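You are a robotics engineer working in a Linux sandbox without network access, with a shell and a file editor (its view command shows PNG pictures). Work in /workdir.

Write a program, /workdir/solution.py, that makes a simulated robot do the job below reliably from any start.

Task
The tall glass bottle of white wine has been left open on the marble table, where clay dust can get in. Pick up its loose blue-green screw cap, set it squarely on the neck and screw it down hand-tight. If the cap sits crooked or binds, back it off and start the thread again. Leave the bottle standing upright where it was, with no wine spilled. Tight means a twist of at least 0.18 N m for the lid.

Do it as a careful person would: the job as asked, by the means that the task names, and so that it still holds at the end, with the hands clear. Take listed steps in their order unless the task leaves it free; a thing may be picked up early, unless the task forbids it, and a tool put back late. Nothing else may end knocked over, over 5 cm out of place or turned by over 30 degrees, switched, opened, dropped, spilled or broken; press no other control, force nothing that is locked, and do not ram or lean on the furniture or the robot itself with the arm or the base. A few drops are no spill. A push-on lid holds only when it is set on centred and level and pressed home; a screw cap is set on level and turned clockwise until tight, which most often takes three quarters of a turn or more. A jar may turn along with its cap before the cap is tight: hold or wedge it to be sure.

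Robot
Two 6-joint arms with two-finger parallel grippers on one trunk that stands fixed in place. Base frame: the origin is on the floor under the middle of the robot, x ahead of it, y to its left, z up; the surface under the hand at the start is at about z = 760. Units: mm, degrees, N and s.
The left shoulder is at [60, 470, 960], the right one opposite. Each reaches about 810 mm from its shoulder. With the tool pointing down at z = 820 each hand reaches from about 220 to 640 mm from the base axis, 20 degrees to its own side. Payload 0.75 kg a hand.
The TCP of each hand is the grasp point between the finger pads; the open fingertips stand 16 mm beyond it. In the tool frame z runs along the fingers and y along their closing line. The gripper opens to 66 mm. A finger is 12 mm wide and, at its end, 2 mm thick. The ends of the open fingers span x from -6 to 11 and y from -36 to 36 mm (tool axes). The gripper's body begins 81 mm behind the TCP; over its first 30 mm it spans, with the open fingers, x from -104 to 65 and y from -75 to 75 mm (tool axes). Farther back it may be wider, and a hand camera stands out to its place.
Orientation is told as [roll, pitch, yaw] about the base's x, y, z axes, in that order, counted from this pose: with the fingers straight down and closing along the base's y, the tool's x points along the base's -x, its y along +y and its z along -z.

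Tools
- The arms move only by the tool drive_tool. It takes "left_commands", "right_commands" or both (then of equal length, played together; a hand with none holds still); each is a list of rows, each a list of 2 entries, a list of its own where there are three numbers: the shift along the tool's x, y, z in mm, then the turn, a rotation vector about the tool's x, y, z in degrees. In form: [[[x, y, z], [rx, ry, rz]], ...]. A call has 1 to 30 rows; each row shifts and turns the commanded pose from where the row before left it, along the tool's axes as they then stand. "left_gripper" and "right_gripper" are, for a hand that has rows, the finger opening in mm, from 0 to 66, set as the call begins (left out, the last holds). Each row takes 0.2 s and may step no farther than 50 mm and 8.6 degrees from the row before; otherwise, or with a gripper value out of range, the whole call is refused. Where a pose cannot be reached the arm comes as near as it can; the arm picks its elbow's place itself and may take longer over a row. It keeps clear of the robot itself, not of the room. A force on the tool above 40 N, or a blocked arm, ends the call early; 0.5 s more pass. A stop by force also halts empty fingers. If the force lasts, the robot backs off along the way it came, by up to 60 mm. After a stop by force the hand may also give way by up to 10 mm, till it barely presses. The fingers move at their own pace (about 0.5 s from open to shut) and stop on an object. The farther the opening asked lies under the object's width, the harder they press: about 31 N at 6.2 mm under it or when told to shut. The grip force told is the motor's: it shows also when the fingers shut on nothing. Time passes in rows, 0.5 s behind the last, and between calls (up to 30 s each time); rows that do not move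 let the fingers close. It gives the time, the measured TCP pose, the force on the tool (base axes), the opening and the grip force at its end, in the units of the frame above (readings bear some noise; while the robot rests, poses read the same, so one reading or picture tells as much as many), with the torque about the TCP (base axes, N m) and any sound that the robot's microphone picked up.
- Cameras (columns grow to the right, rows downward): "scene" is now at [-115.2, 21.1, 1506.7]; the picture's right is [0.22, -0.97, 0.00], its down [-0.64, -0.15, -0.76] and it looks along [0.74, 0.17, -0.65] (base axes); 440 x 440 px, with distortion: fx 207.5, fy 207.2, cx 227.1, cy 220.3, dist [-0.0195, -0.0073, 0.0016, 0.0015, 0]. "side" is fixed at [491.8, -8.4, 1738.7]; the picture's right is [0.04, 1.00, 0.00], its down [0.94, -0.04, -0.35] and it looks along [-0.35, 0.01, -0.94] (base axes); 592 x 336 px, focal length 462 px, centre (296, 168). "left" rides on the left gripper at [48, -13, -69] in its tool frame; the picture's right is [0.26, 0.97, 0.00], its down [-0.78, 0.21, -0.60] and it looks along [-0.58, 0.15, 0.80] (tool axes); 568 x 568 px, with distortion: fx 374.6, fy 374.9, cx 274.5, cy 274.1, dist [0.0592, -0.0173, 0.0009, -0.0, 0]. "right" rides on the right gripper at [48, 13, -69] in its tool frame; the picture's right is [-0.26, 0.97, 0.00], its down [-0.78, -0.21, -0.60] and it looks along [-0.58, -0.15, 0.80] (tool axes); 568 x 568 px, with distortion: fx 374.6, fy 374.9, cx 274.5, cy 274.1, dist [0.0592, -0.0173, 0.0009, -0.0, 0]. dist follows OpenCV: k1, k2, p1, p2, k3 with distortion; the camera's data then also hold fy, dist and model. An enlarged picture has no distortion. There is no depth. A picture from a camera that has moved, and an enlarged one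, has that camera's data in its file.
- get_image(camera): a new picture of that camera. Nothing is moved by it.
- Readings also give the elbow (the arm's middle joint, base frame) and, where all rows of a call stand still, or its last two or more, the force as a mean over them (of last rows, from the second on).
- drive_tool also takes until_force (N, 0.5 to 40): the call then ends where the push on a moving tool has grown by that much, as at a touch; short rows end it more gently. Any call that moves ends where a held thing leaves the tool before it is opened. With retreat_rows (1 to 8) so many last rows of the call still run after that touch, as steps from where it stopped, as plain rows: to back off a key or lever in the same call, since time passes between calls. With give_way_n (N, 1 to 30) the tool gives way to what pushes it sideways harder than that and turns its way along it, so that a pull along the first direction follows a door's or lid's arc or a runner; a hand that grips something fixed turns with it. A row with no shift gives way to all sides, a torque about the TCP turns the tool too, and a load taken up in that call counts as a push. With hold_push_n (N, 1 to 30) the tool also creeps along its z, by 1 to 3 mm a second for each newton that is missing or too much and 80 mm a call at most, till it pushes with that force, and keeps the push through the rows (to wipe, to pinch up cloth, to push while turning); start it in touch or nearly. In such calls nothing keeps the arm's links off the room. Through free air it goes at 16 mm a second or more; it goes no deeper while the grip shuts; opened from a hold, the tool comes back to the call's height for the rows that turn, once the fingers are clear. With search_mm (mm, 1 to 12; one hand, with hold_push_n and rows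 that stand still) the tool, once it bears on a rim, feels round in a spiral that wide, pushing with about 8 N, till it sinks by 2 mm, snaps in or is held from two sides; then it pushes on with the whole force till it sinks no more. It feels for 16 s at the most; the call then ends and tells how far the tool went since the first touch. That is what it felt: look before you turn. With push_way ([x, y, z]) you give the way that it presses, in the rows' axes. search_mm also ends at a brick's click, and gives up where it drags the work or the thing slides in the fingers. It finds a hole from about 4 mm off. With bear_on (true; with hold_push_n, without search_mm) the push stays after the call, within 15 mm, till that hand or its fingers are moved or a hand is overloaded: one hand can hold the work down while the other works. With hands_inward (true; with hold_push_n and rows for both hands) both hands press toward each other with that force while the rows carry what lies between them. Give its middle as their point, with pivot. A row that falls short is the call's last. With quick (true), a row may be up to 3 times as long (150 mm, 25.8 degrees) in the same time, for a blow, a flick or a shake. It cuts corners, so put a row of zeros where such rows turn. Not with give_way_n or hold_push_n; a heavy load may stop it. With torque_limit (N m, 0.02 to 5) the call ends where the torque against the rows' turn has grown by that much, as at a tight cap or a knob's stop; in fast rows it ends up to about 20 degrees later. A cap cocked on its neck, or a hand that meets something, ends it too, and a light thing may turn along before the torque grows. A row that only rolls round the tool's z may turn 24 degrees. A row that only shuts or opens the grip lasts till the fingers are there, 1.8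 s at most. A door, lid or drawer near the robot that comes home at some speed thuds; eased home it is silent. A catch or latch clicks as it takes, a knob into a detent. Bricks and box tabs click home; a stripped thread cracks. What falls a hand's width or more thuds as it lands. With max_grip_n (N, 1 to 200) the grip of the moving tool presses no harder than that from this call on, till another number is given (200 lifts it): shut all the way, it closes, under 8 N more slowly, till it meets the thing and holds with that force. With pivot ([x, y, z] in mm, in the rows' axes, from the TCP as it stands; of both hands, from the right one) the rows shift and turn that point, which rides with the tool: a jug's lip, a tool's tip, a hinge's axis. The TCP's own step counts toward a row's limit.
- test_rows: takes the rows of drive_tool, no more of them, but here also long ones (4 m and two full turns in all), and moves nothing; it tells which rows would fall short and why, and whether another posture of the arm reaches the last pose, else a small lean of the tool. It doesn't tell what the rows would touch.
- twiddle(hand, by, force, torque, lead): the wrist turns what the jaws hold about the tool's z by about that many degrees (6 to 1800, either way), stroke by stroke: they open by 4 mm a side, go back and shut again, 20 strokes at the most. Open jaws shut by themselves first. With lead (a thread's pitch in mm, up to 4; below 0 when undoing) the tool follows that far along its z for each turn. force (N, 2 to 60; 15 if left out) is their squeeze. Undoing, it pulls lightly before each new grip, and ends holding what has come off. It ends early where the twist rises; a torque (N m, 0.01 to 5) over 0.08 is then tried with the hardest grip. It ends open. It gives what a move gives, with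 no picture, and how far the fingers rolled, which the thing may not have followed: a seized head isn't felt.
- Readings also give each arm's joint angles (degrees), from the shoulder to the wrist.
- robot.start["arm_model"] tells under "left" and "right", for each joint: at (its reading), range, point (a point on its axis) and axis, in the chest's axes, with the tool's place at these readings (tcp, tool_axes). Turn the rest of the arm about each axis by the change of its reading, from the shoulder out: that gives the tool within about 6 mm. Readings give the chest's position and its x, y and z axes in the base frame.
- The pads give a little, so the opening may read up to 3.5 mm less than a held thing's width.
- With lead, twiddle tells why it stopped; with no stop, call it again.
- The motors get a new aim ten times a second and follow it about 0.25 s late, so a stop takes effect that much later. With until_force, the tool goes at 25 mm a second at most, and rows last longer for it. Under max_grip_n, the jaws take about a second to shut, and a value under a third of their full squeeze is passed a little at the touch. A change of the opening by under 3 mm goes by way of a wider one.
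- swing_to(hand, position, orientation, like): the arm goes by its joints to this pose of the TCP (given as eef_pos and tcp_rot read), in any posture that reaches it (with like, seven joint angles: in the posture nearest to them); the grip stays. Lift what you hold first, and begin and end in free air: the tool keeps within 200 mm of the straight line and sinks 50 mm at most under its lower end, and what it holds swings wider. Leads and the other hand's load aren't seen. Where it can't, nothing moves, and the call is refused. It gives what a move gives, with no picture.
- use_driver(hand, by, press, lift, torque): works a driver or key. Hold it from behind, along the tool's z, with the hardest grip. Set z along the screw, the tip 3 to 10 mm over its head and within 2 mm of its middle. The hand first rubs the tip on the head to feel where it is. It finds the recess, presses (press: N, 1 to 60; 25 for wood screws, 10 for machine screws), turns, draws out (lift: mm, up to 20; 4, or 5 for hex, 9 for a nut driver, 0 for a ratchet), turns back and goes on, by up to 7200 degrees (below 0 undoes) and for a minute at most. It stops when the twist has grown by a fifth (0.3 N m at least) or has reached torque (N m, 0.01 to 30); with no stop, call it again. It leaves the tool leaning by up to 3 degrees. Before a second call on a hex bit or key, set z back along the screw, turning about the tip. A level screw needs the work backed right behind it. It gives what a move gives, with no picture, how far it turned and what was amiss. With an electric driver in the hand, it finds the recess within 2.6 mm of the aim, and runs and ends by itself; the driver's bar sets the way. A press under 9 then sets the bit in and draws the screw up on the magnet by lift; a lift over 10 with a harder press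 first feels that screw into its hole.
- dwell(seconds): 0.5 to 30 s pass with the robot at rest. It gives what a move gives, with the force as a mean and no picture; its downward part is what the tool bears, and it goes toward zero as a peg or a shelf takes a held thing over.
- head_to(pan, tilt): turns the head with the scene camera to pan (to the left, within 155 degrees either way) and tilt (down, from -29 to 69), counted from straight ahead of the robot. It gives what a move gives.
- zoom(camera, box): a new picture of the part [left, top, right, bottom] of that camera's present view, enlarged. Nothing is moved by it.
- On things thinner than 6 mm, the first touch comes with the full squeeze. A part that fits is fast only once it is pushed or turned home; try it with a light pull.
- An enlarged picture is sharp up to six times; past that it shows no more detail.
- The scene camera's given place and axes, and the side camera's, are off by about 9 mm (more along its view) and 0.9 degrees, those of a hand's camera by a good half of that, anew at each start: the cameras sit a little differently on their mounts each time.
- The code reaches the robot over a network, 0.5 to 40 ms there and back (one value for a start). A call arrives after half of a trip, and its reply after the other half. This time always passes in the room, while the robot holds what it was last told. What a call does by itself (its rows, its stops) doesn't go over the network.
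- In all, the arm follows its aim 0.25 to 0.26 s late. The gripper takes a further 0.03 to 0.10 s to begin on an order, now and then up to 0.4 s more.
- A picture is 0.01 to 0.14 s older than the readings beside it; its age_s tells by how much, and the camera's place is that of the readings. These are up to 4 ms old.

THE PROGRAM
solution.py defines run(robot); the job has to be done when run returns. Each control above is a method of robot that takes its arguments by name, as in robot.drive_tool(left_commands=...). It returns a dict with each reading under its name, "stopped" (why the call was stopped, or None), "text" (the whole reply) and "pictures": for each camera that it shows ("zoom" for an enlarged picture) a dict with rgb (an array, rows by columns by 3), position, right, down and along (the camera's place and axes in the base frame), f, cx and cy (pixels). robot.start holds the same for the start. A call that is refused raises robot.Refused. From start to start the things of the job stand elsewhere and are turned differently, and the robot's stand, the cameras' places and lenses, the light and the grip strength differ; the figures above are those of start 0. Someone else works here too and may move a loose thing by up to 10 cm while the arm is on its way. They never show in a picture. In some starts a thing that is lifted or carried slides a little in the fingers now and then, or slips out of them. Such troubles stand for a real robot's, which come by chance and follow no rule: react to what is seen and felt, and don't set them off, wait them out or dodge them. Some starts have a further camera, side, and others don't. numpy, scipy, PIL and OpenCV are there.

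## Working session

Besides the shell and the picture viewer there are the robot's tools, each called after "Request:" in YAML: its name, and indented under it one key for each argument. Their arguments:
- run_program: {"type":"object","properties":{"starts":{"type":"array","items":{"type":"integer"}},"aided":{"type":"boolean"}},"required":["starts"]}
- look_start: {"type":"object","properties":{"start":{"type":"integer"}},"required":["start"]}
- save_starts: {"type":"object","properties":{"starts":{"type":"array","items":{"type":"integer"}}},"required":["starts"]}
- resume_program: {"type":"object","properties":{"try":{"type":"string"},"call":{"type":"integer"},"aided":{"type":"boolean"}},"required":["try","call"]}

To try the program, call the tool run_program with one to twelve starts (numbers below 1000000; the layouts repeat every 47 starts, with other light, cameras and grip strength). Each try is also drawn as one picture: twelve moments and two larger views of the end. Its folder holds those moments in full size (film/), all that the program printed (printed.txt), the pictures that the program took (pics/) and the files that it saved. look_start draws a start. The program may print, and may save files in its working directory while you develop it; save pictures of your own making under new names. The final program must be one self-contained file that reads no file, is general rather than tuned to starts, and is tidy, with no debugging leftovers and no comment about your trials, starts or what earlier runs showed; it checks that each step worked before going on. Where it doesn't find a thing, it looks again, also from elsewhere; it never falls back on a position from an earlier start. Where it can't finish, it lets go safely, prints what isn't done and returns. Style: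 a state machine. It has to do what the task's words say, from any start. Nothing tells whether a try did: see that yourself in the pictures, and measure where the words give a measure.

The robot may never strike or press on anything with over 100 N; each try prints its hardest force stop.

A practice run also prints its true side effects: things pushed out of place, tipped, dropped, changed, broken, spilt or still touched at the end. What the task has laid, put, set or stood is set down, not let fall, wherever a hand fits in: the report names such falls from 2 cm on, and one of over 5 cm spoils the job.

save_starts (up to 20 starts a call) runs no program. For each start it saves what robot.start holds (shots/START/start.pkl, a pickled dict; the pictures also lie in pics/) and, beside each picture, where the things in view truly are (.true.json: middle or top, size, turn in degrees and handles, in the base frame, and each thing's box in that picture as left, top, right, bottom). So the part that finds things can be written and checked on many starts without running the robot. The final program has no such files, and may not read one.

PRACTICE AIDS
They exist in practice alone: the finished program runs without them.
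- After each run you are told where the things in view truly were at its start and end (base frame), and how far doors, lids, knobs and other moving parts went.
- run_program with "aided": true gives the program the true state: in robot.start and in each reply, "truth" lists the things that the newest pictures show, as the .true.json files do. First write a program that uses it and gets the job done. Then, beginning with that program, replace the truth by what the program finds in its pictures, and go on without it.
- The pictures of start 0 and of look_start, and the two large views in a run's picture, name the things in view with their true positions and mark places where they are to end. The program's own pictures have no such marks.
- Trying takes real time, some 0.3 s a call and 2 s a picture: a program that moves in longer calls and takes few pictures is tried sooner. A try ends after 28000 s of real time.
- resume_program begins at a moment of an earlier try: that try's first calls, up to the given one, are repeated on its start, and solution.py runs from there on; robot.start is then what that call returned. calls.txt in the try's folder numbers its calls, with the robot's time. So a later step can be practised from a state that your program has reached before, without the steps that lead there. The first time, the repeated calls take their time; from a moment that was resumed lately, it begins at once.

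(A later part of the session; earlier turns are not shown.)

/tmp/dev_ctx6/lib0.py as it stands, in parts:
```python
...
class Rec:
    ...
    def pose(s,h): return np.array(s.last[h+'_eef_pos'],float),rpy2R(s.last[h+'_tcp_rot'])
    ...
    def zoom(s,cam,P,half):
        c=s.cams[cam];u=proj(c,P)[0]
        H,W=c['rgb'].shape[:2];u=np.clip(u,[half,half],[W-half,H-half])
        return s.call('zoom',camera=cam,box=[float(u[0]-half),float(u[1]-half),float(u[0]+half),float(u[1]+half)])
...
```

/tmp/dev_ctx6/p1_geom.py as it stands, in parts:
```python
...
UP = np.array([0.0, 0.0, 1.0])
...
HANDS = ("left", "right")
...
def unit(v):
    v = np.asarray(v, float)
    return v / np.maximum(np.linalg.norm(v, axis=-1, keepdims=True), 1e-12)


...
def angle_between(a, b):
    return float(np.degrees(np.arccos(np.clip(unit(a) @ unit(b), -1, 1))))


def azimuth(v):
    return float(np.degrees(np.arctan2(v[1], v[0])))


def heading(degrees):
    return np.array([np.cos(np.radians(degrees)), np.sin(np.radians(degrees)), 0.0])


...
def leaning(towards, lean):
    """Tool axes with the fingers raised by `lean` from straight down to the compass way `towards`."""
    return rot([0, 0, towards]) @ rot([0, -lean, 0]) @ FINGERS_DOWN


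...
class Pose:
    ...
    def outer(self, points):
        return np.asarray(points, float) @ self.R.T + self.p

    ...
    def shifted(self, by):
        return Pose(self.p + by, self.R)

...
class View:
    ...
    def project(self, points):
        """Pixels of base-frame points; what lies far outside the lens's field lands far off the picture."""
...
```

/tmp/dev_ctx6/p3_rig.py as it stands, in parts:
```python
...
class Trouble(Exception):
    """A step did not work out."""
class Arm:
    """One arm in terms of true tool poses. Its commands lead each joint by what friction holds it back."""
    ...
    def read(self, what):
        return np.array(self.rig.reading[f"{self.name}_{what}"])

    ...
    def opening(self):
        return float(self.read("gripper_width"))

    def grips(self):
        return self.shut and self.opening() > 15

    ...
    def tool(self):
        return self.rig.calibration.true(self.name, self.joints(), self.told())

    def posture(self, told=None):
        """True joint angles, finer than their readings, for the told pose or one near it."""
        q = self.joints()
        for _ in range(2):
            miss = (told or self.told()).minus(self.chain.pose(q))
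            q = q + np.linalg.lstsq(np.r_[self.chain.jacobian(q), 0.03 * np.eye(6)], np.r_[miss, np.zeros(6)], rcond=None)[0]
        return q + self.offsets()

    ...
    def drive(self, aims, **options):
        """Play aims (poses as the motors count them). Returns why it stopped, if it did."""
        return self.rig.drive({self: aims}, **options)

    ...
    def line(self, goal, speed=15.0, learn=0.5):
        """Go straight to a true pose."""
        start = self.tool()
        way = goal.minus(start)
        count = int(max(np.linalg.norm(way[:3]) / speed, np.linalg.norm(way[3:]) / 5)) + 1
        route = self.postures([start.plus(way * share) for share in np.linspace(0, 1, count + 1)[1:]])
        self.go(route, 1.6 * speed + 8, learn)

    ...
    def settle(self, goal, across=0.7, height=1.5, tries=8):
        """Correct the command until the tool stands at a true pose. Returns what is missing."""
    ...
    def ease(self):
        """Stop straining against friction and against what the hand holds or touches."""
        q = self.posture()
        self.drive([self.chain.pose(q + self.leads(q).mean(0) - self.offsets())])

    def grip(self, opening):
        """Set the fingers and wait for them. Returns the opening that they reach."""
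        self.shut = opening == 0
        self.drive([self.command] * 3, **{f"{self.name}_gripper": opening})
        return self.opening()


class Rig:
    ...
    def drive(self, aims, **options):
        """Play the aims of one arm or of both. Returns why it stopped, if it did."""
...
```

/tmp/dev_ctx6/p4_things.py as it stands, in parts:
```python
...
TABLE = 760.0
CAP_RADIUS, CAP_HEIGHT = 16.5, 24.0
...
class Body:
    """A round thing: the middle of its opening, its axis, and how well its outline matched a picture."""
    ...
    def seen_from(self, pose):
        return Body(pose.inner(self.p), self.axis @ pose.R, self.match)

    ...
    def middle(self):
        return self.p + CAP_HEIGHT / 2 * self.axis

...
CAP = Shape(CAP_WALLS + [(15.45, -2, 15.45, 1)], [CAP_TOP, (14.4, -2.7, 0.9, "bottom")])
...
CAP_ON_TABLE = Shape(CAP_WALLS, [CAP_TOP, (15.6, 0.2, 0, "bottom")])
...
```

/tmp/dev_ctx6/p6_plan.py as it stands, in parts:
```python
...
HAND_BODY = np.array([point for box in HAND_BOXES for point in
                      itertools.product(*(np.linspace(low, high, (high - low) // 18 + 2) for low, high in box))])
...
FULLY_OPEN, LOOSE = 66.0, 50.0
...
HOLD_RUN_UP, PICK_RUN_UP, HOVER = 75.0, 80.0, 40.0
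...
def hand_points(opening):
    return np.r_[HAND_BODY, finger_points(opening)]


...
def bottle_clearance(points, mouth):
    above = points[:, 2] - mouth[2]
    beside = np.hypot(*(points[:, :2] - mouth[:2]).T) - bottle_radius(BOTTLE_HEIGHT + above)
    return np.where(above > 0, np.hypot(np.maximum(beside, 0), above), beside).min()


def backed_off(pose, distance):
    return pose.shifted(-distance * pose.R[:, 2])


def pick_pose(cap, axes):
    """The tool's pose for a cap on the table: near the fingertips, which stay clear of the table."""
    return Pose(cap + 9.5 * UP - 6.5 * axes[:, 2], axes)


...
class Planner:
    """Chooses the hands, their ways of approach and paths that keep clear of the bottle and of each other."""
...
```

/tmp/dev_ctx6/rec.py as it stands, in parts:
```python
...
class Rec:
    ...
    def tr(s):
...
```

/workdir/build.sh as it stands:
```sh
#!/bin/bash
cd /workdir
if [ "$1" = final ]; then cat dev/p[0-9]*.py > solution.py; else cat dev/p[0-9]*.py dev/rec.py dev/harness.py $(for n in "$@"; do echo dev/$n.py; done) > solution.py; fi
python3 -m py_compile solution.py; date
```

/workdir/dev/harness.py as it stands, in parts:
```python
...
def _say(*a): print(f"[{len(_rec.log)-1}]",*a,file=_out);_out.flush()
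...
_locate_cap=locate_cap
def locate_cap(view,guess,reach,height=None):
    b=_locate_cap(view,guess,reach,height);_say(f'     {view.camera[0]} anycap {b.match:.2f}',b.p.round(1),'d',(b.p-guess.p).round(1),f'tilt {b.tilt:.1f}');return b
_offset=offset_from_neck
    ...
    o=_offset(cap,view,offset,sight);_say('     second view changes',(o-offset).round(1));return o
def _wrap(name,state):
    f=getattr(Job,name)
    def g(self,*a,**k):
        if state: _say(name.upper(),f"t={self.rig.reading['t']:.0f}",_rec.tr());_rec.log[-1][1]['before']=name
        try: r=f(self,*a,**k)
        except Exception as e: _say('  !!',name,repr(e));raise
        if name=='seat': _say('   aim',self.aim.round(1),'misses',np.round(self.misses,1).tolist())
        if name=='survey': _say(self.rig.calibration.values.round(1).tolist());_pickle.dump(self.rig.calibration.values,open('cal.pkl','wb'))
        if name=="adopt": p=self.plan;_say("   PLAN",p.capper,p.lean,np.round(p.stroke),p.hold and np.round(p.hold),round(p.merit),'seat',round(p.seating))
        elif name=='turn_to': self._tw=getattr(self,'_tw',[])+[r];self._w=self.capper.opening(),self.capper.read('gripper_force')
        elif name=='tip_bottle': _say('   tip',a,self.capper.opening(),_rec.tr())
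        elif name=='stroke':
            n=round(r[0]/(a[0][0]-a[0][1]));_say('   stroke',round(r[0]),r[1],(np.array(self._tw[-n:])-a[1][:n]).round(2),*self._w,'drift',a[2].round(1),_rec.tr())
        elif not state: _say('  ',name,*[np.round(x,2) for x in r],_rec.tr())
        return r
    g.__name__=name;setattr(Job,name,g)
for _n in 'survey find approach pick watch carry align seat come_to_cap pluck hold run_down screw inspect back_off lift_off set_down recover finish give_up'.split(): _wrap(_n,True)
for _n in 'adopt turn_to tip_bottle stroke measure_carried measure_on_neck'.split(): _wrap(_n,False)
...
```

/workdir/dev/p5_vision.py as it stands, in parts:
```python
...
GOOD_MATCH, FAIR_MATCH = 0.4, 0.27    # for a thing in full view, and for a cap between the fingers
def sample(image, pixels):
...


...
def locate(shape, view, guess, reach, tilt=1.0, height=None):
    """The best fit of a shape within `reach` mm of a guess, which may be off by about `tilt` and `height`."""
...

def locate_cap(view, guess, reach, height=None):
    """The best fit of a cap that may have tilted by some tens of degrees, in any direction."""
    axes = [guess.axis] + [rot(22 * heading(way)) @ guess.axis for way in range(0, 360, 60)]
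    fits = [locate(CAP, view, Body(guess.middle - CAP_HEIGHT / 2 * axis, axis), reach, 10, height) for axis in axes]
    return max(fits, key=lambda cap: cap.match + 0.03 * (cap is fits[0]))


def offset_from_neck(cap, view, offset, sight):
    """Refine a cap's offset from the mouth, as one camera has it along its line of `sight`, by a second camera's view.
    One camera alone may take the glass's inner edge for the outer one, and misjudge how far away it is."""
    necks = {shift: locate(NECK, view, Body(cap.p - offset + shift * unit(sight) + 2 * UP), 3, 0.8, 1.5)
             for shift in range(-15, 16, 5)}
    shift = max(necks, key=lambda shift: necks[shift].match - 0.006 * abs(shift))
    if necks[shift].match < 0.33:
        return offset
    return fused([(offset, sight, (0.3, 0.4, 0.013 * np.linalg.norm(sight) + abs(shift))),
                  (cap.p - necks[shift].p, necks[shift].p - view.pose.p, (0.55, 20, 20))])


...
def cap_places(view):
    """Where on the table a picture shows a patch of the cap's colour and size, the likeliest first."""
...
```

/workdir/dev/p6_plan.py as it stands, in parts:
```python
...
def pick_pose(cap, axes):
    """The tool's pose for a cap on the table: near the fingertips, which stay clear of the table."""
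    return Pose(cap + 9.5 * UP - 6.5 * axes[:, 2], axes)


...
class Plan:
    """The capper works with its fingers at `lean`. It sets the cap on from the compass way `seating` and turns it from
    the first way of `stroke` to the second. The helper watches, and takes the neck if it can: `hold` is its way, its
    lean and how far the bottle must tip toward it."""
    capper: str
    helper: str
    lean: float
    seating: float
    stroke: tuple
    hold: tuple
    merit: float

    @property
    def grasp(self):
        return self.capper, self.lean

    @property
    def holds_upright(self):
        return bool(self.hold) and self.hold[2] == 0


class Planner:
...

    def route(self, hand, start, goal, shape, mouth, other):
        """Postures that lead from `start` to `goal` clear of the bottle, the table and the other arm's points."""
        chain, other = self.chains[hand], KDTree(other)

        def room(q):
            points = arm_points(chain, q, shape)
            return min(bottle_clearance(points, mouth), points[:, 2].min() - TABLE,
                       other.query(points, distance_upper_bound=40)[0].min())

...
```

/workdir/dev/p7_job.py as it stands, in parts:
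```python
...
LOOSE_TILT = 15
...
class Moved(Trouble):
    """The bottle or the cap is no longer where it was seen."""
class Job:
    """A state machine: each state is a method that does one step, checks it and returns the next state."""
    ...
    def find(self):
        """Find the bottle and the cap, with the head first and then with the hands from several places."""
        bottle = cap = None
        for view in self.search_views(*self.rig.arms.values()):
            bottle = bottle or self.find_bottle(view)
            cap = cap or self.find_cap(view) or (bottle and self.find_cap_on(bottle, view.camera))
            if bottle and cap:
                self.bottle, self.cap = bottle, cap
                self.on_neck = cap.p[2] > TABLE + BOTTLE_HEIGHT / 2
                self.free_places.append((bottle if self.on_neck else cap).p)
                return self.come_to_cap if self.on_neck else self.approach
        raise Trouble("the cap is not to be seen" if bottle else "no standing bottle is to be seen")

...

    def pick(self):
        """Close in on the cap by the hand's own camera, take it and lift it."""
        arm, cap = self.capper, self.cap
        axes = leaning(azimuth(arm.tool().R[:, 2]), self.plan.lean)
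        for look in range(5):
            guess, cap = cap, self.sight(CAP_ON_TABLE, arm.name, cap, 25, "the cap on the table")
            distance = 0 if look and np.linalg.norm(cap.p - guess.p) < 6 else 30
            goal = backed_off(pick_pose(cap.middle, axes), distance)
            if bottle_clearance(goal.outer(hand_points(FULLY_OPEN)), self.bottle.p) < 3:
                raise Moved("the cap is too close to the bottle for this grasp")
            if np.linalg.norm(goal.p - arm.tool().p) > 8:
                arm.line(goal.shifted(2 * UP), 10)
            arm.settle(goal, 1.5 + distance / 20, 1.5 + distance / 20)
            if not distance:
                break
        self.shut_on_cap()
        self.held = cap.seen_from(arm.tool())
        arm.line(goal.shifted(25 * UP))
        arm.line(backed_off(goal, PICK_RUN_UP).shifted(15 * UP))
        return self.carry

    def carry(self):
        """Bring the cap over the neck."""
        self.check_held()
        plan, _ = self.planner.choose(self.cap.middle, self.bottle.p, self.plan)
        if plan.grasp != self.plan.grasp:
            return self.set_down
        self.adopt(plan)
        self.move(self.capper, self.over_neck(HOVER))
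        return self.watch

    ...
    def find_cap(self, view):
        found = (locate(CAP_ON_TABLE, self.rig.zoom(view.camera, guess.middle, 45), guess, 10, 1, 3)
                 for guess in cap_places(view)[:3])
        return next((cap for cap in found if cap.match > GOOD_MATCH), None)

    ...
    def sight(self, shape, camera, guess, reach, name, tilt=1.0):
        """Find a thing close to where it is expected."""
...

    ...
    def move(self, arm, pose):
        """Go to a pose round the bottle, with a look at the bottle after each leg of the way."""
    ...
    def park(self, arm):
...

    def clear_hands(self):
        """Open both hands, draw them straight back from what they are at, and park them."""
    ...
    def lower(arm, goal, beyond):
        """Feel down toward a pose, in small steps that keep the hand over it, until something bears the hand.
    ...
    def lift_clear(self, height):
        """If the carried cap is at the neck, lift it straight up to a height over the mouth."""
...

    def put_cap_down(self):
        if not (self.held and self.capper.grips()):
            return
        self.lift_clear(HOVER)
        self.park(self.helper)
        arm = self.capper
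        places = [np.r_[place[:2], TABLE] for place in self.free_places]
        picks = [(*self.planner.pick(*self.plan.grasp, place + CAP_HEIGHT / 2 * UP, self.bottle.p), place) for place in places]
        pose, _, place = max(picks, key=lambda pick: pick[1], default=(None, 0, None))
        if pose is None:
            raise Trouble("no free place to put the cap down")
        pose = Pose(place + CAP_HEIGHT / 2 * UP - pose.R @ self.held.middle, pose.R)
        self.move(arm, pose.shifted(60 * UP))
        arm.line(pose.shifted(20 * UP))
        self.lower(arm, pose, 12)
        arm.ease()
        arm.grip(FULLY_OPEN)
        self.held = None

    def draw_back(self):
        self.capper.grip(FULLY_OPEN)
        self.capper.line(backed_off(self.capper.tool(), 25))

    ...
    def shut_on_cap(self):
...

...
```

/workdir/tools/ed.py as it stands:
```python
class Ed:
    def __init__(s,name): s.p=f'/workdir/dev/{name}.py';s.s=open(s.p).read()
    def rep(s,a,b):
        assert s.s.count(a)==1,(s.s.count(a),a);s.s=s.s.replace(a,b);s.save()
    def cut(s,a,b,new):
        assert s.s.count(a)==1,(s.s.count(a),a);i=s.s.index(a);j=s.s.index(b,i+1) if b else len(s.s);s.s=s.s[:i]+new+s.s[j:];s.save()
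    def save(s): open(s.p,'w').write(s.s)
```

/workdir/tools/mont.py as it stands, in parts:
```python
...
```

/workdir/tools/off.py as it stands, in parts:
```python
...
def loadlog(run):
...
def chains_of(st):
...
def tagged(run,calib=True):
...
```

View /workdir/out/a.png

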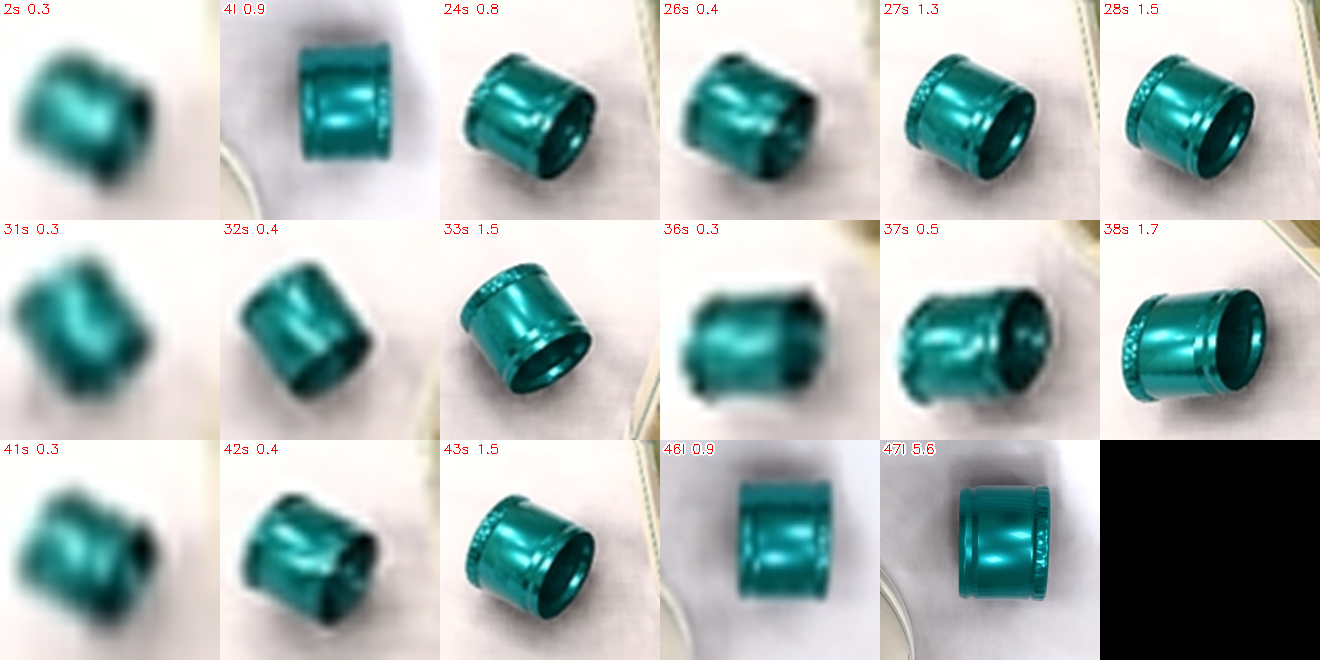

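```bash
cd /workdir && cat > /tmp/j.py <<'EOF'
exec(open('/workdir/tools/off.py').read())
def face(cap,view):
    near=np.sign((view.pose.p-cap.middle)@cap.axis)
    toward=unit(view.pose.p-cap.middle);side=unit(np.cross(cap.axis,toward));up=np.cross(side,cap.axis)
    g=np.array([(a,b) for a in np.linspace(-9,9,7) for b in np.linspace(-9,9,7) if a*a+b*b<100])
    pts=cap.p+(10+near*13)*cap.axis+g[:,:1]*side+g[:,1:]*up
    wall=np.array([cap.p+h*cap.axis+15.6*(np.cos(a)*up+np.sin(a)*side) for h in np.linspace(3,17,5) for a in np.linspace(-1,1,9)])
    G=view.rgb[...,1].astype(np.float32)
    f=sample(G,view.project(pts)[None])[0];w=sample(G,view.project(wall)[None])[0]
    return near,abs(toward@cap.axis),np.percentile(f,[10,50,90]),np.percentile(w,[10,50,90]),np.percentile(G,70)
L,V,c=tagged('030_start140')
for v in V:
    if v.k in(27,28,33,38,43,47):
        gs=cap_places(v)
        if not gs: print(v.k,'none');continue
        m=gs[0].middle;t=time.time()
        up=locate(CAP_ON_TABLE,v,gs[0],10,1,3)
        ly=[locate(CAP,v,Body(m+4.5*UP-12*heading(w),heading(w)),10,10,3) for w in range(0,360,30)];b=max(ly,key=lambda b:b.match)
        print(v.k,v.camera,'up %.2f'%up.match,np.round([x.match for x in ly],2),b.middle.round(1),b.axis.round(2),'%.1fs'%(time.time()-t),face(b,v))
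import os
for d in sorted(sum((glob.glob(f'/workdir/runs/{r}_start*') for r in ('029','031')),[])):
    if not os.path.exists(d+'/log.pkl'): continue
    L,V,c=tagged(os.path.basename(d));n=0
    for v in V:
        for f in L[v.k][1].get('fits',[]):
            if f[0]=='CAP_ON_TABLE' and f[3]>.4 and n<2:
                n+=1;b=Body(f[1],f[2]);m=b.middle
                ly=max(locate(CAP,v,Body(m+4.5*UP-12*heading(w),heading(w)),10,10,3).match for w in range(0,180,30)) if v.camera=='scene' else 0
                print(d[-3:],v.camera,'%.2f ly %.2f'%(f[3],ly),*[np.round(x,2) for x in face(b,v)])
EOF
python3 /tmp/j.py
```

```text
27 scene up 0.38 [0.35 0.55 0.77 0.55 0.36 0.5  0.38 0.59 0.75 0.58 0.35 0.53] [346.6 151.8 774.5] [ 0.51  0.86 -0.05] 0.6s (np.float64(-1.0), np.float64(0.4752870826339931), array([25.19, 38.09, 57.45]), array([102.94, 126.64, 186.48]), np.float32(250.0))
28 scene up 0.35 [0.33 0.46 0.75 0.51 0.32 0.46 0.34 0.45 0.73 0.45 0.31 0.48] [346.4 152.  774.8] [ 0.51  0.86 -0.05] 0.6s (np.float64(-1.0), np.float64(0.4741588060038753), array([24.82, 34.28, 55.31]), array([103.21, 128.81, 188.22]), np.float32(251.0))
33 scene up 0.35 [0.32 0.44 0.76 0.44 0.3  0.48 0.33 0.49 0.74 0.39 0.29 0.52] [345.4 152.4 774.4] [ 0.51  0.86 -0.04] 0.6s (np.float64(-1.0), np.float64(0.42218132051217383), array([27.82, 41.56, 88.21]), array([102.85, 121.96, 197.1 ]), np.float32(251.0))
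38 scene up 0.31 [0.28 0.5  0.75 0.4  0.27 0.37 0.29 0.39 0.72 0.38 0.3  0.34] [345.9 150.5 776.5] [ 0.51  0.86 -0.06] 0.7s (np.float64(-1.0), np.float64(0.5224212372144073), array([23.48, 34.84, 47.35]), array([ 99.9 , 129.79, 184.25]), np.float32(252.0))
43 scene up 0.35 [0.33 0.46 0.75 0.47 0.32 0.46 0.33 0.46 0.73 0.41 0.32 0.48] [346.5 151.9 774.7] [ 0.52  0.86 -0.05] 0.6s (np.float64(-1.0), np.float64(0.47330986327732516), array([25.52, 36.23, 55.51]), array([101.64, 125.17, 186.63]), np.float32(251.0))
47 left up 0.16 [0.1  0.09 0.6  0.1  0.09 0.31 0.1  0.08 0.6  0.08 0.09 0.31] [347.4 150.7 780. ] [ 0.48  0.87 -0.01] 1.0s (np.float64(-1.0), np.float64(0.02347037524795088), array([53.74, 86.09, 92.6 ]), array([ 71.36,  92.21, 148.53]), np.float32(225.0))
131 scene 0.78 ly 0.66 1.0 0.84 [ 83.44  91.09 108.21] [ 67.15  95.71 103.21] 225.0
131 left 0.68 ly 0.00 1.0 0.48 [63.52 71.17 75.55] [ 79.48  95.09 105.72] 213.0
132 scene 0.77 ly 0.75 1.0 0.81 [70.62 76.78 86.1 ] [58.18 82.67 90.84] 197.0
132 left 0.68 ly 0.00 1.0 0.49 [58.06 67.85 75.63] [75.21 86.92 99.5 ] 206.0
133 scene 0.76 ly 0.55 1.0 0.83 [78.18 84.51 96.78] [62.32 89.77 98.49] 215.0
133 right 0.69 ly 0.00 1.0 0.48 [ 81.21  87.09 107.28] [68.35 88.   94.9 ] 192.0
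134 scene 0.79 ly 0.68 1.0 0.83 [ 81.11  89.73 106.39] [61.   88.12 97.46] 212.0
134 right 0.72 ly 0.00 1.0 0.48 [112.27 125.41 169.77] [ 87.38 114.38 124.68] 246.0
135 scene 0.78 ly 0.67 1.0 0.82 [78.28 85.38 98.03] [60.26 85.93 96.18] 205.0
135 right 0.69 ly 0.00 1.0 0.49 [ 82.54  93.31 126.36] [72.04 90.   96.84] 198.0
136 scene 0.77 ly 0.64 1.0 0.82 [77.48 85.41 97.86] [58.74 80.79 93.05] 206.0
136 right 0.64 ly 0.00 1.0 0.5 [63.46 73.43 77.46] [ 68.46  91.74 100.06] 193.0
137 scene 0.75 ly 0.58 1.0 0.83 [75.77 83.27 97.75] [57.47 82.15 90.62] 203.0
137 right 0.67 ly 0.00 1.0 0.47 [ 85.23  92.22 120.1 ] [59.35 86.06 96.38] 197.0
138 scene 0.77 ly 0.57 1.0 0.83 [ 82.18  90.23 105.22] [ 66.08  94.7  103.39] 220.0
138 right 0.70 ly 0.00 1.0 0.48 [ 93.98 114.44 159.08] [72.53 91.72 98.96] 198.0
139 scene 0.75 ly 0.56 1.0 0.83 [ 78.16  86.75 102.79] [59.47 87.07 92.58] 206.0
139 left 0.66 ly 0.00 1.0 0.51 [60.24 67.75 69.86] [79.21 88.38 97.11] 203.0
140 scene 0.80 ly 0.62 1.0 0.84 [100.89 113.3  136.59] [ 77.68 108.5  118.85] 249.0
140 right 0.68 ly 0.00 1.0 0.48 [114.37 125.78 166.21] [ 84.11 109.79 126.6 ] 244.0
141 scene 0.76 ly 0.60 1.0 0.83 [ 88.7   97.77 113.92] [ 66.56  95.99 106.09] 231.0
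141 right 0.71 ly 0.00 1.0 0.45 [85.23 88.48 91.94] [ 62.84  87.   101.63] 194.0
t99 scene 0.76 ly 0.60 1.0 0.84 [72.98 77.72 83.84] [59.94 86.8  97.44] 214.0
t99 left 0.70 ly 0.00 1.0 0.47 [71.64 74.63 76.62] [53.93 86.88 96.  ] 202.0
142 scene 0.77 ly 0.61 1.0 0.83 [ 79.92  89.83 105.74] [62.16 87.69 97.49] 215.0
142 right 0.64 ly 0.00 1.0 0.51 [64.18 77.12 85.74] [ 90.46 103.42 113.21] 212.0
143 scene 0.77 ly 0.65 1.0 0.83 [ 84.78  95.12 115.52] [ 68.23  89.53 103.29] 221.0
143 right 0.64 ly 0.00 1.0 0.49 [78.73 81.47 86.6 ] [ 85.91 103.94 113.65] 212.0
144 scene 0.77 ly 0.61 1.0 0.83 [ 81.78  90.93 109.15] [65.07 90.62 99.78] 213.0
144 right 0.67 ly 0.00 1.0 0.46 [79.21 86.3  89.71] [ 67.09  93.86 102.53] 195.0
145 scene 0.78 ly 0.69 1.0 0.83 [ 83.66  91.02 104.44] [ 63.82  91.52 100.81] 220.0
145 right 0.68 ly 0.00 1.0 0.5 [ 87.03  95.08 118.11] [ 77.01  94.68 102.03] 212.0
147 scene 0.78 ly 0.60 1.0 0.83 [ 84.71  94.38 113.64] [ 65.87  93.85 103.05] 215.0
147 left 0.69 ly 0.00 1.0 0.49 [79.46 87.28 92.62] [ 96.91 113.75 125.61] 244.0
148 scene 0.78 ly 0.57 1.0 0.84 [ 92.12 102.99 125.44] [ 72.88 102.22 109.28] 229.0
148 left 0.71 ly 0.00 1.0 0.49 [74.68 81.79 85.68] [ 87.8  108.38 117.82] 235.0
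149 scene 0.79 ly 0.56 1.0 0.82 [78.47 84.44 96.83] [63.51 89.62 98.48] 214.0
149 right 0.71 ly 0.00 1.0 0.5 [ 91.88 100.3  130.01] [ 85.35 104.75 111.41] 230.0
150 scene 0.78 ly 0.69 1.0 0.83 [ 82.93  90.86 104.7 ] [ 67.89  94.07 105.63] 218.0
150 right 0.71 ly 0.00 1.0 0.49 [ 96.04 102.41 132.94] [ 83.63 105.06 110.11] 224.0
151 scene 0.78 ly 0.65 1.0 0.83 [ 94.72 103.72 121.7 ] [ 75.73 105.24 115.51] 246.0
151 right 0.69 ly 0.00 1.0 0.49 [111.63 134.   183.54] [ 91.37 110.14 120.05] 237.0
152 scene 0.79 ly 0.67 1.0 0.84 [ 81.1   89.97 105.11] [ 67.3   92.57 102.19] 217.0
152 right 0.70 ly 0.00 1.0 0.46 [103.41 117.88 156.8 ] [ 79.16 105.87 112.46] 228.0
153 scene 0.77 ly 0.67 1.0 0.84 [ 79.59  87.84 105.16] [58.6  83.5  92.61] 202.0
153 left 0.66 ly 0.00 1.0 0.48 [74.48 85.8  91.67] [ 96.45 115.8  125.95] 254.0
154 scene 0.77 ly 0.60 1.0 0.83 [71.09 79.25 93.4 ] [55.61 77.56 86.88] 190.0
154 left 0.68 ly 0.00 1.0 0.49 [63.12 72.94 76.3 ] [ 83.48  97.35 104.51] 219.0
```

```bash
cd /workdir && cat > /tmp/e.py <<'EOF'
exec(open('/workdir/tools/ed.py').read())
t=Ed('p4_things')
t.rep('''    @property
    def tilt(self):
        return angle_between(self.axis, UP)
''','''    @property
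    def tilt(self):
        return angle_between(self.axis, UP)

    def turned_to(self, axis):
        """The cap with the same middle and another axis."""
        return Body(self.middle - CAP_HEIGHT / 2 * unit(axis), unit(axis), self.match)
''')
v=Ed('p5_vision')
v.rep("locate(CAP, view, Body(guess.middle - CAP_HEIGHT / 2 * axis, axis), reach, 10, height) for axis in axes]","locate(CAP, view, guess.turned_to(axis), reach, 10) for axis in axes]")
v.rep("def locate_cap(view, guess, reach, height=None):","def locate_cap(view, guess, reach):")
v.rep('''def offset_from_neck(''','''def locate_on_table(view, guess, reach, height=None):
    """The best fit of a cap on the table: on an end, or else on its side. Its outline does not tell the ends apart."""
    standing = locate(CAP_ON_TABLE, view, guess.turned_to(UP), reach, 1, height)
    if standing.match > 0.6:
        return standing
    lying = max((locate(CAP, view, guess.turned_to(heading(way)), reach, 10, height) for way in range(0, 180, 30)),
                key=lambda cap: cap.match)
    lying = locate(CAP, view, lying.turned_to(lying.axis * [1, 1, 0]), 3, 1)
    return max(standing, lying, key=lambda cap: cap.match)


def right_way_round(cap, views):
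    """Tell a cap's ends apart in the view that shows one best: the hollow is much darker than the wall."""
    view = max(views, key=lambda view: abs(unit(view.pose.p - cap.middle) @ cap.axis))
    cap = cap.turned_to(cap.axis * np.sign((view.pose.p - cap.middle) @ cap.axis))
    side = unit(np.cross(cap.axis, view.pose.p - cap.middle))
    front = np.cross(side, cap.axis)
    grid = np.array(list(itertools.product(np.linspace(-1, 1, 7), repeat=2)))
    end = cap.p + CAP_HEIGHT * cap.axis + 7 * grid @ [side, front]
    wall = cap.middle + 7 * grid[:, :1] * cap.axis + 15.6 * (np.cos(grid[:, 1:]) * front + np.sin(grid[:, 1:]) * side)
    end, wall = np.median(sample(view.rgb[..., 1], view.project([end, wall])), axis=1)
    return cap.turned_to(-cap.axis) if end < 0.6 * wall else cap


def offset_from_neck(''')
p=Ed('p6_plan')
p.rep('''    """The tool's pose for a cap on the table: near the fingertips, which stay clear of the table."""
''','''    """The tool's pose for a cap on the table: near the fingertips, which stay clear of the table."""
''')
p.rep('''    def route(self, hand, start''','''    def grasps(self, hand, cap, way, mouth):
        """All poses for a cap on the table that are in reach and clear of the bottle, each with its drawback."""
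        for turn, lean in itertools.product(range(0, 360, 15), (-35, -20, 0, 20, 35, 45)):
            pose = pick_pose(cap, leaning(way + turn, lean))
            stations = [pose, pose.shifted(60 * UP), backed_off(pose, PICK_RUN_UP)]
            if all(self.posture(hand, station, 12) is not None for station in stations):
                room = bottle_clearance(np.concatenate([station.outer(hand_points(FULLY_OPEN)) for station in stations]), mouth)
                if room > 8:
                    yield pose, 4 / room + max(pose.outer(HAND_BODY)[:, 0].max() - max(cap[0], mouth[0]) - 45, 0) / 100

    def turning_over(self, cap, places, mouth):
        """A hand, its pose to take a fallen cap, and its axes and a place to set it down upright, or nearer to that."""
        options = []
        for hand, place in itertools.product(HANDS, places):
            takes = [take for take in self.grasps(hand, cap.middle, azimuth(cap.axis), mouth) if abs(take[0].R[:, 1] @ cap.axis) < 0.1]
            for (put, hard_to_put), (take, hard_to_take) in itertools.product(self.grasps(hand, place, 0, mouth), takes):
                axis = put.R @ take.R.T @ cap.axis
                tilt, aside = angle_between(axis, UP), angle_between(axis, (self.chains[hand].shoulder - place) * [1, 1, 0])
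                left_to_do = tilt / 50 if tilt < 26 else 2 + aside / 50 if abs(tilt - 90) < 12 else np.inf
                options.append((left_to_do + hard_to_put + hard_to_take, hand, take, put.R, place))
        cost, *choice = min(options, key=lambda option: option[0], default=[np.inf])
        if cost == np.inf:
            raise Trouble("no hand can stand the fallen cap up")
        return choice

    def route(self, hand, start''')
j=Ed('p7_job')
j.cut('''    def pick(self):''','''    def carry(self):''','''    def pick(self):
        """See from close by how the cap stands, take it and lift it."""
        arm = self.capper
        view = self.rig.zoom(arm.name, self.cap.middle, 45)
        cap = locate_on_table(view, self.cap, 25)
        if cap.match < GOOD_MATCH:
            raise Moved("the cap on the table is not where it was")
        self.cap = right_way_round(cap, [view])
        if self.cap.tilt > LOOSE_TILT:
            return self.turn_over
        self.take_from_table(leaning(azimuth(arm.tool().R[:, 2]), self.plan.lean))
        return self.carry

    def turn_over(self):
        """Take a cap that lies on its side or upside down, and set it down upright, or nearer to that."""
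        self.clear_hands()
        hand, pose, axes, place = self.planner.turning_over(self.cap, self.free_places[-2:], self.bottle.p)
        if hand != self.capper.name:
            self.capper, self.helper = self.helper, self.capper
        self.move(self.capper, backed_off(pose, PICK_RUN_UP))
        self.take_from_table(pose.R)
        self.put_on_table(axes, place)
        return self.recover

''')
j.rep('''                self.free_places.append((bottle if self.on_neck else cap).p)
''','''                self.free_places.append(np.r_[(bottle.p if self.on_neck else cap.middle)[:2], TABLE + CAP_HEIGHT / 2])
''')
j.rep('''        found = (locate(CAP_ON_TABLE, self.rig.zoom(view.camera, guess.middle, 45), guess, 10, 1, 3)
                 for guess in cap_places(view)[:3])
''','''        found = (locate_on_table(self.rig.zoom(view.camera, guess.middle, 45), guess, 10, 3) for guess in cap_places(view)[:3])
''')
j.cut('''    def put_cap_down(self):''','''    def draw_back(self):''','''    def take_from_table(self, axes):
        """Close in on the cap until two looks agree, take it and lift it. One that lies is taken below its widest."""
        arm, cap, lying = self.capper, self.cap, abs(self.cap.tilt - 90) < 45
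        for look in range(5):
            shape, tilt = (CAP, 5) if lying else (CAP_ON_TABLE, 1)
            guess, cap = cap, self.sight(shape, arm.name, cap if lying else cap.turned_to(UP), 25, "the cap on the table", tilt)
            distance = 0 if look and np.linalg.norm(cap.middle - guess.middle) < 6 else 30
            goal = backed_off(pick_pose(cap.middle - 6 * lying * UP, axes), distance)
            if bottle_clearance(goal.outer(hand_points(FULLY_OPEN)), self.bottle.p) < 3:
                raise Moved("the cap is too close to the bottle for this grasp")
            if np.linalg.norm(goal.p - arm.tool().p) > 8:
                arm.line(goal.shifted(2 * UP), 10)
            arm.settle(goal, 1.5 + distance / 20, 1.5 + distance / 20)
            if not distance:
                break
        self.shut_on_cap()
        self.held = cap.seen_from(arm.tool())
        arm.line(goal.shifted(25 * UP))
        arm.line(backed_off(goal, PICK_RUN_UP).shifted(15 * UP))

    def put_on_table(self, axes, place):
        arm, pose = self.capper, Pose(place - axes @ self.held.middle, axes)
        self.move(arm, pose.shifted(60 * UP))
        arm.line(pose.shifted(20 * UP))
        self.lower(arm, pose, 12)
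        arm.ease()
        arm.grip(LOOSE)
        self.held = None

    def put_cap_down(self):
        if not (self.held and self.capper.grips()):
            return
        self.lift_clear(HOVER)
        self.park(self.helper)
        picks = [(*self.planner.pick(self.capper.name, self.plan.lean, place, self.bottle.p), place) for place in self.free_places]
        pose, _, place = max(picks, key=lambda pick: pick[1], default=(None, 0, None))
        if pose is None:
            raise Trouble("no free place to put the cap down")
        self.put_on_table(pose.R, place)

''')
h=Ed('harness')
h.rep("def locate_cap(view,guess,reach,height=None):\n    b=_locate_cap(view,guess,reach,height)","def locate_cap(view,guess,reach):\n    b=_locate_cap(view,guess,reach)")
h.rep("come_to_cap pluck hold","turn_over come_to_cap pluck hold")
h.rep("def _wrap(","""_rwr=right_way_round
def right_way_round(cap,views):
    b=_rwr(cap,views);_say('     way round',cap.axis.round(2),'->',b.axis.round(2));return b
_to=Planner.turning_over
def _turning_over(s,cap,places,mouth):
    r=_to(s,cap,places,mouth);_say('   TURN',r[0],'take z',r[1].R[:,2].round(2),'x',r[1].R[:,0].round(2),'put z',r[2][:,2].round(2),'x',r[2][:,0].round(2),'axis',cap.axis.round(2),'->',(r[2]@r[1].R.T@cap.axis).round(2),r[3].round());return r
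Planner.turning_over=_turning_over
def _wrap(""")
EOF
python3 /tmp/e.py && ./build.sh && cat > tools/turns.py <<'EOF'
exec(open('/workdir/tools/off.py').read())
L=loadlog('031_start142');pl=Planner(chains_of(L[0][2]))
mouth=np.array([395,4,1056.])
for mid in ([347,144,776],[370,-70,776],[300,-20,776]):
  for w in list(range(0,360,45))+[None]:
    cap=Body(np.array(mid,float)-12*UP).turned_to(heading(w) if w is not None else -UP);out=[];t=time.time();places=[np.array([370,-70,772.])]
    for step in range(5):
        places.append(np.r_[cap.middle[:2],772])
        try: hand,take,axes,place=pl.turning_over(cap,places[-2:],mouth)
        except Trouble as e: out.append('X');break
        a=axes@take.R.T@cap.axis;tilt=angle_between(a,UP);out.append(f'{hand[0]} tilt {tilt:.0f} az {azimuth(a):.0f}')
        if tilt<30: break
        cap=Body(place-8*UP).turned_to(a*[1,1,0])
    print(mid,w,out,'%.1fs'%(time.time()-t))
EOF
python3 tools/turns.py
```

```text
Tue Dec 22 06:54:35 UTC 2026
[347, 144, 776] 0 ['l tilt 10 az -75'] 0.7s
[347, 144, 776] 45 ['l tilt 10 az -75'] 0.6s
[347, 144, 776] 90 ['l tilt 10 az -75'] 0.6s
[347, 144, 776] 135 ['l tilt 10 az -75'] 0.6s
[347, 144, 776] 180 ['l tilt 10 az -75'] 0.6s
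[347, 144, 776] 225 ['l tilt 10 az -75'] 0.6s
[347, 144, 776] 270 ['l tilt 90 az 135', 'l tilt 10 az -75'] 1.2s
[347, 144, 776] 315 ['l tilt 90 az 120', 'l tilt 10 az -75'] 1.3s
[347, 144, 776] None ['l tilt 100 az 180', 'l tilt 10 az -75'] 1.6s
[370, -70, 776] 0 ['X'] 0.6s
[370, -70, 776] 45 ['r tilt 90 az 90', 'r tilt 90 az 90', 'r tilt 90 az 90', 'r tilt 90 az 90', 'r tilt 90 az 90'] 3.0s
[370, -70, 776] 90 ['r tilt 90 az 90', 'r tilt 90 az 90', 'r tilt 90 az 90', 'r tilt 90 az 90', 'r tilt 90 az 90'] 3.0s
[370, -70, 776] 135 ['X'] 0.6s
[370, -70, 776] 180 ['X'] 0.6s
[370, -70, 776] 225 ['r tilt 10 az 75'] 0.6s
[370, -70, 776] 270 ['r tilt 10 az 75'] 0.6s
[370, -70, 776] 315 ['X'] 0.6s
[370, -70, 776] None ['r tilt 100 az 90', 'r tilt 90 az 90', 'r tilt 90 az 90', 'r tilt 90 az 90', 'r tilt 90 az 90'] 3.0s
[300, -20, 776] 0 ['r tilt 100 az -45', 'r tilt 90 az -45', 'r tilt 90 az -45', 'r tilt 90 az -45', 'r tilt 90 az -45'] 3.9s
[300, -20, 776] 45 ['r tilt 100 az -45', 'r tilt 90 az -45', 'r tilt 90 az -45', 'r tilt 90 az -45', 'r tilt 90 az -45'] 3.8s
[300, -20, 776] 90 ['r tilt 100 az -45', 'r tilt 90 az -45', 'r tilt 90 az -45', 'r tilt 90 az -45', 'r tilt 90 az -45'] 3.7s
[300, -20, 776] 135 ['l tilt 10 az 15'] 0.7s
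[300, -20, 776] 180 ['l tilt 10 az 15'] 0.7s
[300, -20, 776] 225 ['r tilt 10 az 15'] 0.7s
[300, -20, 776] 270 ['r tilt 10 az 15'] 0.7s
[300, -20, 776] 315 ['r tilt 90 az -45', 'r tilt 90 az -45', 'r tilt 90 az -45', 'r tilt 90 az -45', 'r tilt 90 az -45'] 3.7s
[300, -20, 776] None ['r tilt 100 az -45', 'r tilt 90 az -45', 'r tilt 90 az -45', 'r tilt 90 az -45', 'r tilt 90 az -45'] 3.8s
```

```bash
cd /workdir && cat > /tmp/e.py <<'EOF'
exec(open('/workdir/tools/ed.py').read())
p=Ed('p6_plan')
p.cut('''    def grasps(self, hand, cap''','''    def route(self, hand, start''','''    def grasps(self, hand, cap, way, mouth):
        """The tool's axes for all grasps of a cap on the table that are in reach and clear of the bottle."""
        found = []
        for turn, lean in itertools.product(range(0, 360, 15), (-35, -20, 0, 20, 35, 45)):
            pose = pick_pose(cap, leaning(way + turn, lean))
            stations = pose, backed_off(pose, PICK_RUN_UP)
            if all(self.posture(hand, station, 12) is not None for station in stations):
                swept = np.concatenate([station.outer(hand_points(FULLY_OPEN)) for station in stations])
                if bottle_clearance(swept, mouth) > 10 and swept[:, 0].max() < max(cap[0], mouth[0]) + 90:
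                    found.append(pose.R)
        return np.reshape(found, (-1, 3, 3))

    def turning_over(self, cap, places, mouth):
        """A hand, its axes to take a fallen cap, and its axes and a place to set it down upright, or ready for that."""
        takes = {hand: [axes for axes in self.grasps(hand, cap.middle, azimuth(cap.axis), mouth)
                        if not 0.1 < abs(axes[:, 1] @ cap.axis) < 0.99] for hand in HANDS}
        options = []
        for place in places:
            puts = {hand: self.grasps(hand, place, 0, mouth) for hand in HANDS}
            ready = np.concatenate([np.einsum("aij,bj->abi", each, each[:, 2]).reshape(-1, 3) for each in puts.values()])
            ready = np.r_[ready[np.abs(ready[:, 2]) < 0.3], [UP]]
            for hand in HANDS:
                for take, put in itertools.product(takes[hand], puts[hand]):
                    axis = put @ take.T @ cap.axis
                    if axis[2] > 0.9 or abs(axis[2]) < 0.2:
                        options.append((3 * axis[2] if axis[2] > 0.9 else np.sort(ready @ axis)[-9:].mean(), hand, take, put, place))
        if not options:
            raise Trouble("no hand can stand the fallen cap up")
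        return max(options, key=lambda option: option[0])[1:]

''')
EOF
python3 /tmp/e.py; cat > tools/turns.py <<'EOF'
exec(open('/workdir/tools/off.py').read())
import json
L=loadlog('031_start142');pl=Planner(chains_of(L[0][2]))
rng=np.random.default_rng(0)
B=[(395,4,-70),(408,55,-20),(428,33,-70),(402,67,-120),(388,191,-20),(391,165,-20),(393,91,-120),(474,-39,-120),(360,60,-70),(479,17,-70),(450,104,-70),(344,63,-20)]
mode=sys.argv[1];res=[]
for i in range(36):
    bx,by,cy=B[i%12];mouth=np.array([bx,by,1056.]);home=np.array([370,cy,772.])
    while True:
        mid=home+(mouth-home)*rng.uniform(0,1)+rng.normal(0,50,3);mid[2]=776
        if np.hypot(*(mid-mouth)[:2])>60 and 300<mid[0]<500: break
    w=rng.uniform(0,360);cap=Body(mid-12*UP).turned_to(heading(w) if i%4 else -UP);out=[];t=time.time();places=[home];ok=False
    for step in range(5):
        places.append(np.r_[cap.middle[:2],772]);P=places[-2:]
        if mode=='b': P=P+[np.r_[np.clip(c[0],320,470),c[1],772] for c in [places[-1]+100*heading(a) for a in (90,270)] if np.hypot(*(c-mouth)[:2])>120]
        try: hand,take,axes,place=pl.turning_over(cap,P,mouth)
        except Trouble as e: out.append('X');break
        a=axes@take.T@cap.axis;tilt=angle_between(a,UP);out.append(f'{hand[0]}{tilt:.0f}/{azimuth(a):.0f}')
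        if tilt<30: ok=True;break
        cap=Body(place-8*UP).turned_to(a*[1,1,0])
    res.append(ok);print(mid[:2].round(),mouth[:2],round(np.hypot(*(mid-mouth)[:2])),round(w) if i%4 else 'down',out,'%.1fs'%(time.time()-t))
print(np.mean(res))
EOF
python3 tools/turns.py a > /tmp/a.txt & python3 tools/turns.py b > /tmp/b.txt; wait; paste -d'|' /tmp/a.txt <(sed 's/.*\[\x27/[/' /tmp/b.txt) | tr -d "'"
```

```text
[320. -61.] [395.   4.] 99 down [l100/-45, r90/135, l10/-30] 1.2s|[l100/-60, r10/-0] 1.0s
[309. -54.] [408.  55.] 147 195 [l10/15] 0.4s|[l10/15] 0.5s
[440. -46.] [428.  33.] 79 241 [r10/-0] 0.3s|[r10/-0] 0.4s
[436.   6.] [402.  67.] 70 353 [X] 0.2s|[X] 0.3s
[393.  74.] [388. 191.] 117 down [l100/-60, r90/165, l10/-0] 1.1s|[l100/-60, l80/-90, r10/-30] 1.5s
[428. 219.] [391. 165.] 66 116 [X] 0.3s|[X] 0.4s
[423.  19.] [393.  91.] 78 82 [r90/-75, r10/75] 0.6s|[r90/-75, r10/75] 0.8s
[395. -68.] [474. -39.] 84 54 [l90/-120, r10/0] 0.6s|[l90/-120, r10/0] 0.8s
[400. -71.] [360.  60.] 137 down [r100/90, r90/-150, r10/-0] 1.0s|[r100/90, r25/0] 0.9s
[479. -78.] [479.  17.] 95 242 [r10/-60] 0.3s|[r10/-60] 0.3s
[452.  -4.] [450. 104.] 108 226 [r10/-0] 0.3s|[r10/-0] 0.3s
[396.  26.] [344.  63.] 64 358 [X] 0.3s|[X] 0.4s
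[352. -50.] [395.   4.] 69 down [r100/30, r90/30, r90/30, r90/30, r90/30] 1.7s|[r100/105, r25/30] 0.9s
[434. 115.] [408.  55.] 65 348 [X] 0.3s|[X] 0.4s
[450. -90.] [428.  33.] 125 54 [r90/-165, r10/30] 0.6s|[r90/-165, r10/30] 0.8s
[403. -27.] [402.  67.] 94 194 [l10/-45] 0.3s|[l10/-45] 0.4s
[314.  38.] [388. 191.] 170 down [l100/-60, r10/-0] 0.9s|[l100/-60, r10/-0] 1.2s
[342.  -9.] [391. 165.] 181 185 [l10/0] 0.4s|[l10/0] 0.5s
[353. 147.] [393.  91.] 69 124 [l10/-60] 0.3s|[l10/-60] 0.4s
[ 388. -139.] [474. -39.] 132 211 [r10/-60] 0.3s|[r10/-60] 0.4s
[313. -50.] [360.  60.] 120 down [r100/105, l90/-75, r10/0] 1.3s|[l100/-75, r10/-0] 1.0s
[312.  40.] [479.  17.] 169 146 [l10/-0] 0.4s|[l10/-0] 0.7s
[431.  34.] [450. 104.] 72 235 [r10/-60] 0.3s|[r10/-60] 0.4s
[320. -23.] [344.  63.] 89 311 [r90/-165, l10/30] 0.8s|[r90/-165, l10/30] 1.0s
[ 366. -125.] [395.   4.] 132 down [r100/105, r90/-75, r10/0] 0.9s|[r100/105, r10/-30] 1.0s
[408. -28.] [408.  55.] 83 114 [X] 0.3s|[X] 0.4s
[418. -45.] [428.  33.] 79 89 [r90/120, r90/-60, r10/-0] 0.9s|[r90/120, r80/-60, r10/0] 1.2s
[ 364. -146.] [402.  67.] 216 142 [l10/-45] 0.3s|[l10/-45] 0.4s
[356.  -6.] [388. 191.] 200 down [l100/-75, r10/-0] 0.8s|[l100/-75, r10/-0] 1.0s
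[356.  63.] [391. 165.] 108 115 [l90/-75, r10/0] 0.7s|[l90/-75, r10/0] 0.9s
[ 404. -114.] [393.  91.] 205 217 [r10/0] 0.3s|[r10/0] 0.4s
[353. -46.] [474. -39.] 121 314 [l80/-60, r10/0] 0.7s|[l80/-60, r10/0] 1.0s
[394. -18.] [360.  60.] 86 down [r100/90, r90/-150, r10/-0] 0.9s|[r100/90, r80/90, r10/0] 1.3s
[335.  90.] [479.  17.] 162 179 [l10/-0] 0.3s|[l10/-0] 0.6s
[417. -67.] [450. 104.] 174 166 [l10/0] 0.3s|[l10/0] 0.4s
[333. -28.] [344.  63.] 92 71 [r80/90, r80/90, r80/90, r80/90, r80/90] 1.9s|[r90/105, r90/-165, r10/-45] 1.4s
0.8055555555555556|0.8611111111111112
```

```bash
cd /workdir && cat > /tmp/e.py <<'EOF'
exec(open('/workdir/tools/ed.py').read())
j=Ed('p7_job')
j.rep('''        hand, pose, axes, place = self.planner''','''        hand, take, put, place = self.planner''')
j.rep('''        self.move(self.capper, backed_off(pose, PICK_RUN_UP))
        self.take_from_table(pose.R)
        self.put_on_table(axes, place)
''','''        self.move(self.capper, backed_off(pick_pose(self.cap.middle, take), PICK_RUN_UP))
        self.take_from_table(take)
        self.put_on_table(put, place)
''')
j.rep("right_way_round(cap, [view])","right_way_round(cap, [view, self.cap_view])") if 0 else None
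h=Ed('harness')
h.cut("def _turning_over","Planner.turning_over=","""def _turning_over(s,cap,places,mouth):
    r=_to(s,cap,places,mouth);_say('   TURN',r[0],'take z',r[1][:,2].round(2),'x',r[1][:,0].round(2),'put z',r[2][:,2].round(2),'x',r[2][:,0].round(2),'axis',cap.axis.round(2),'->',(r[2]@r[1].T@cap.axis).round(2),r[3].round());return r
""")
EOF
python3 /tmp/e.py; cat > dev/slip.py <<'EOF'

_go=Arm.go;_slip={'n':0,'at':None}
def _go2(self,route,speed=30.0,learn=0.0):
    r=_go(self,route,speed,learn)
    if _slip['at'] is None: _slip['at']=1+int(abs(self.rig.robot.start['left_eef_pos'][0]*10))%5
    if self.grips() and self.opening()>29:
        _slip['n']+=1
        if _slip['n']==_slip['at']:
            _say('   INJECT slip at',self.tool().p.round())
            self.drive([self.command]*2,**{f'{self.name}_gripper':42});self.drive([self.command]*8,**{f'{self.name}_gripper':0})
    return r
Arm.go=_go2
MOST_VISITS=7
def _stop(self): _say('STOP',_rec.tr());self.put_cap_down();self.clear_hands()
Job.watch=_stop
EOF
./build.sh slip
```

```text
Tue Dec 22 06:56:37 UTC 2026
```

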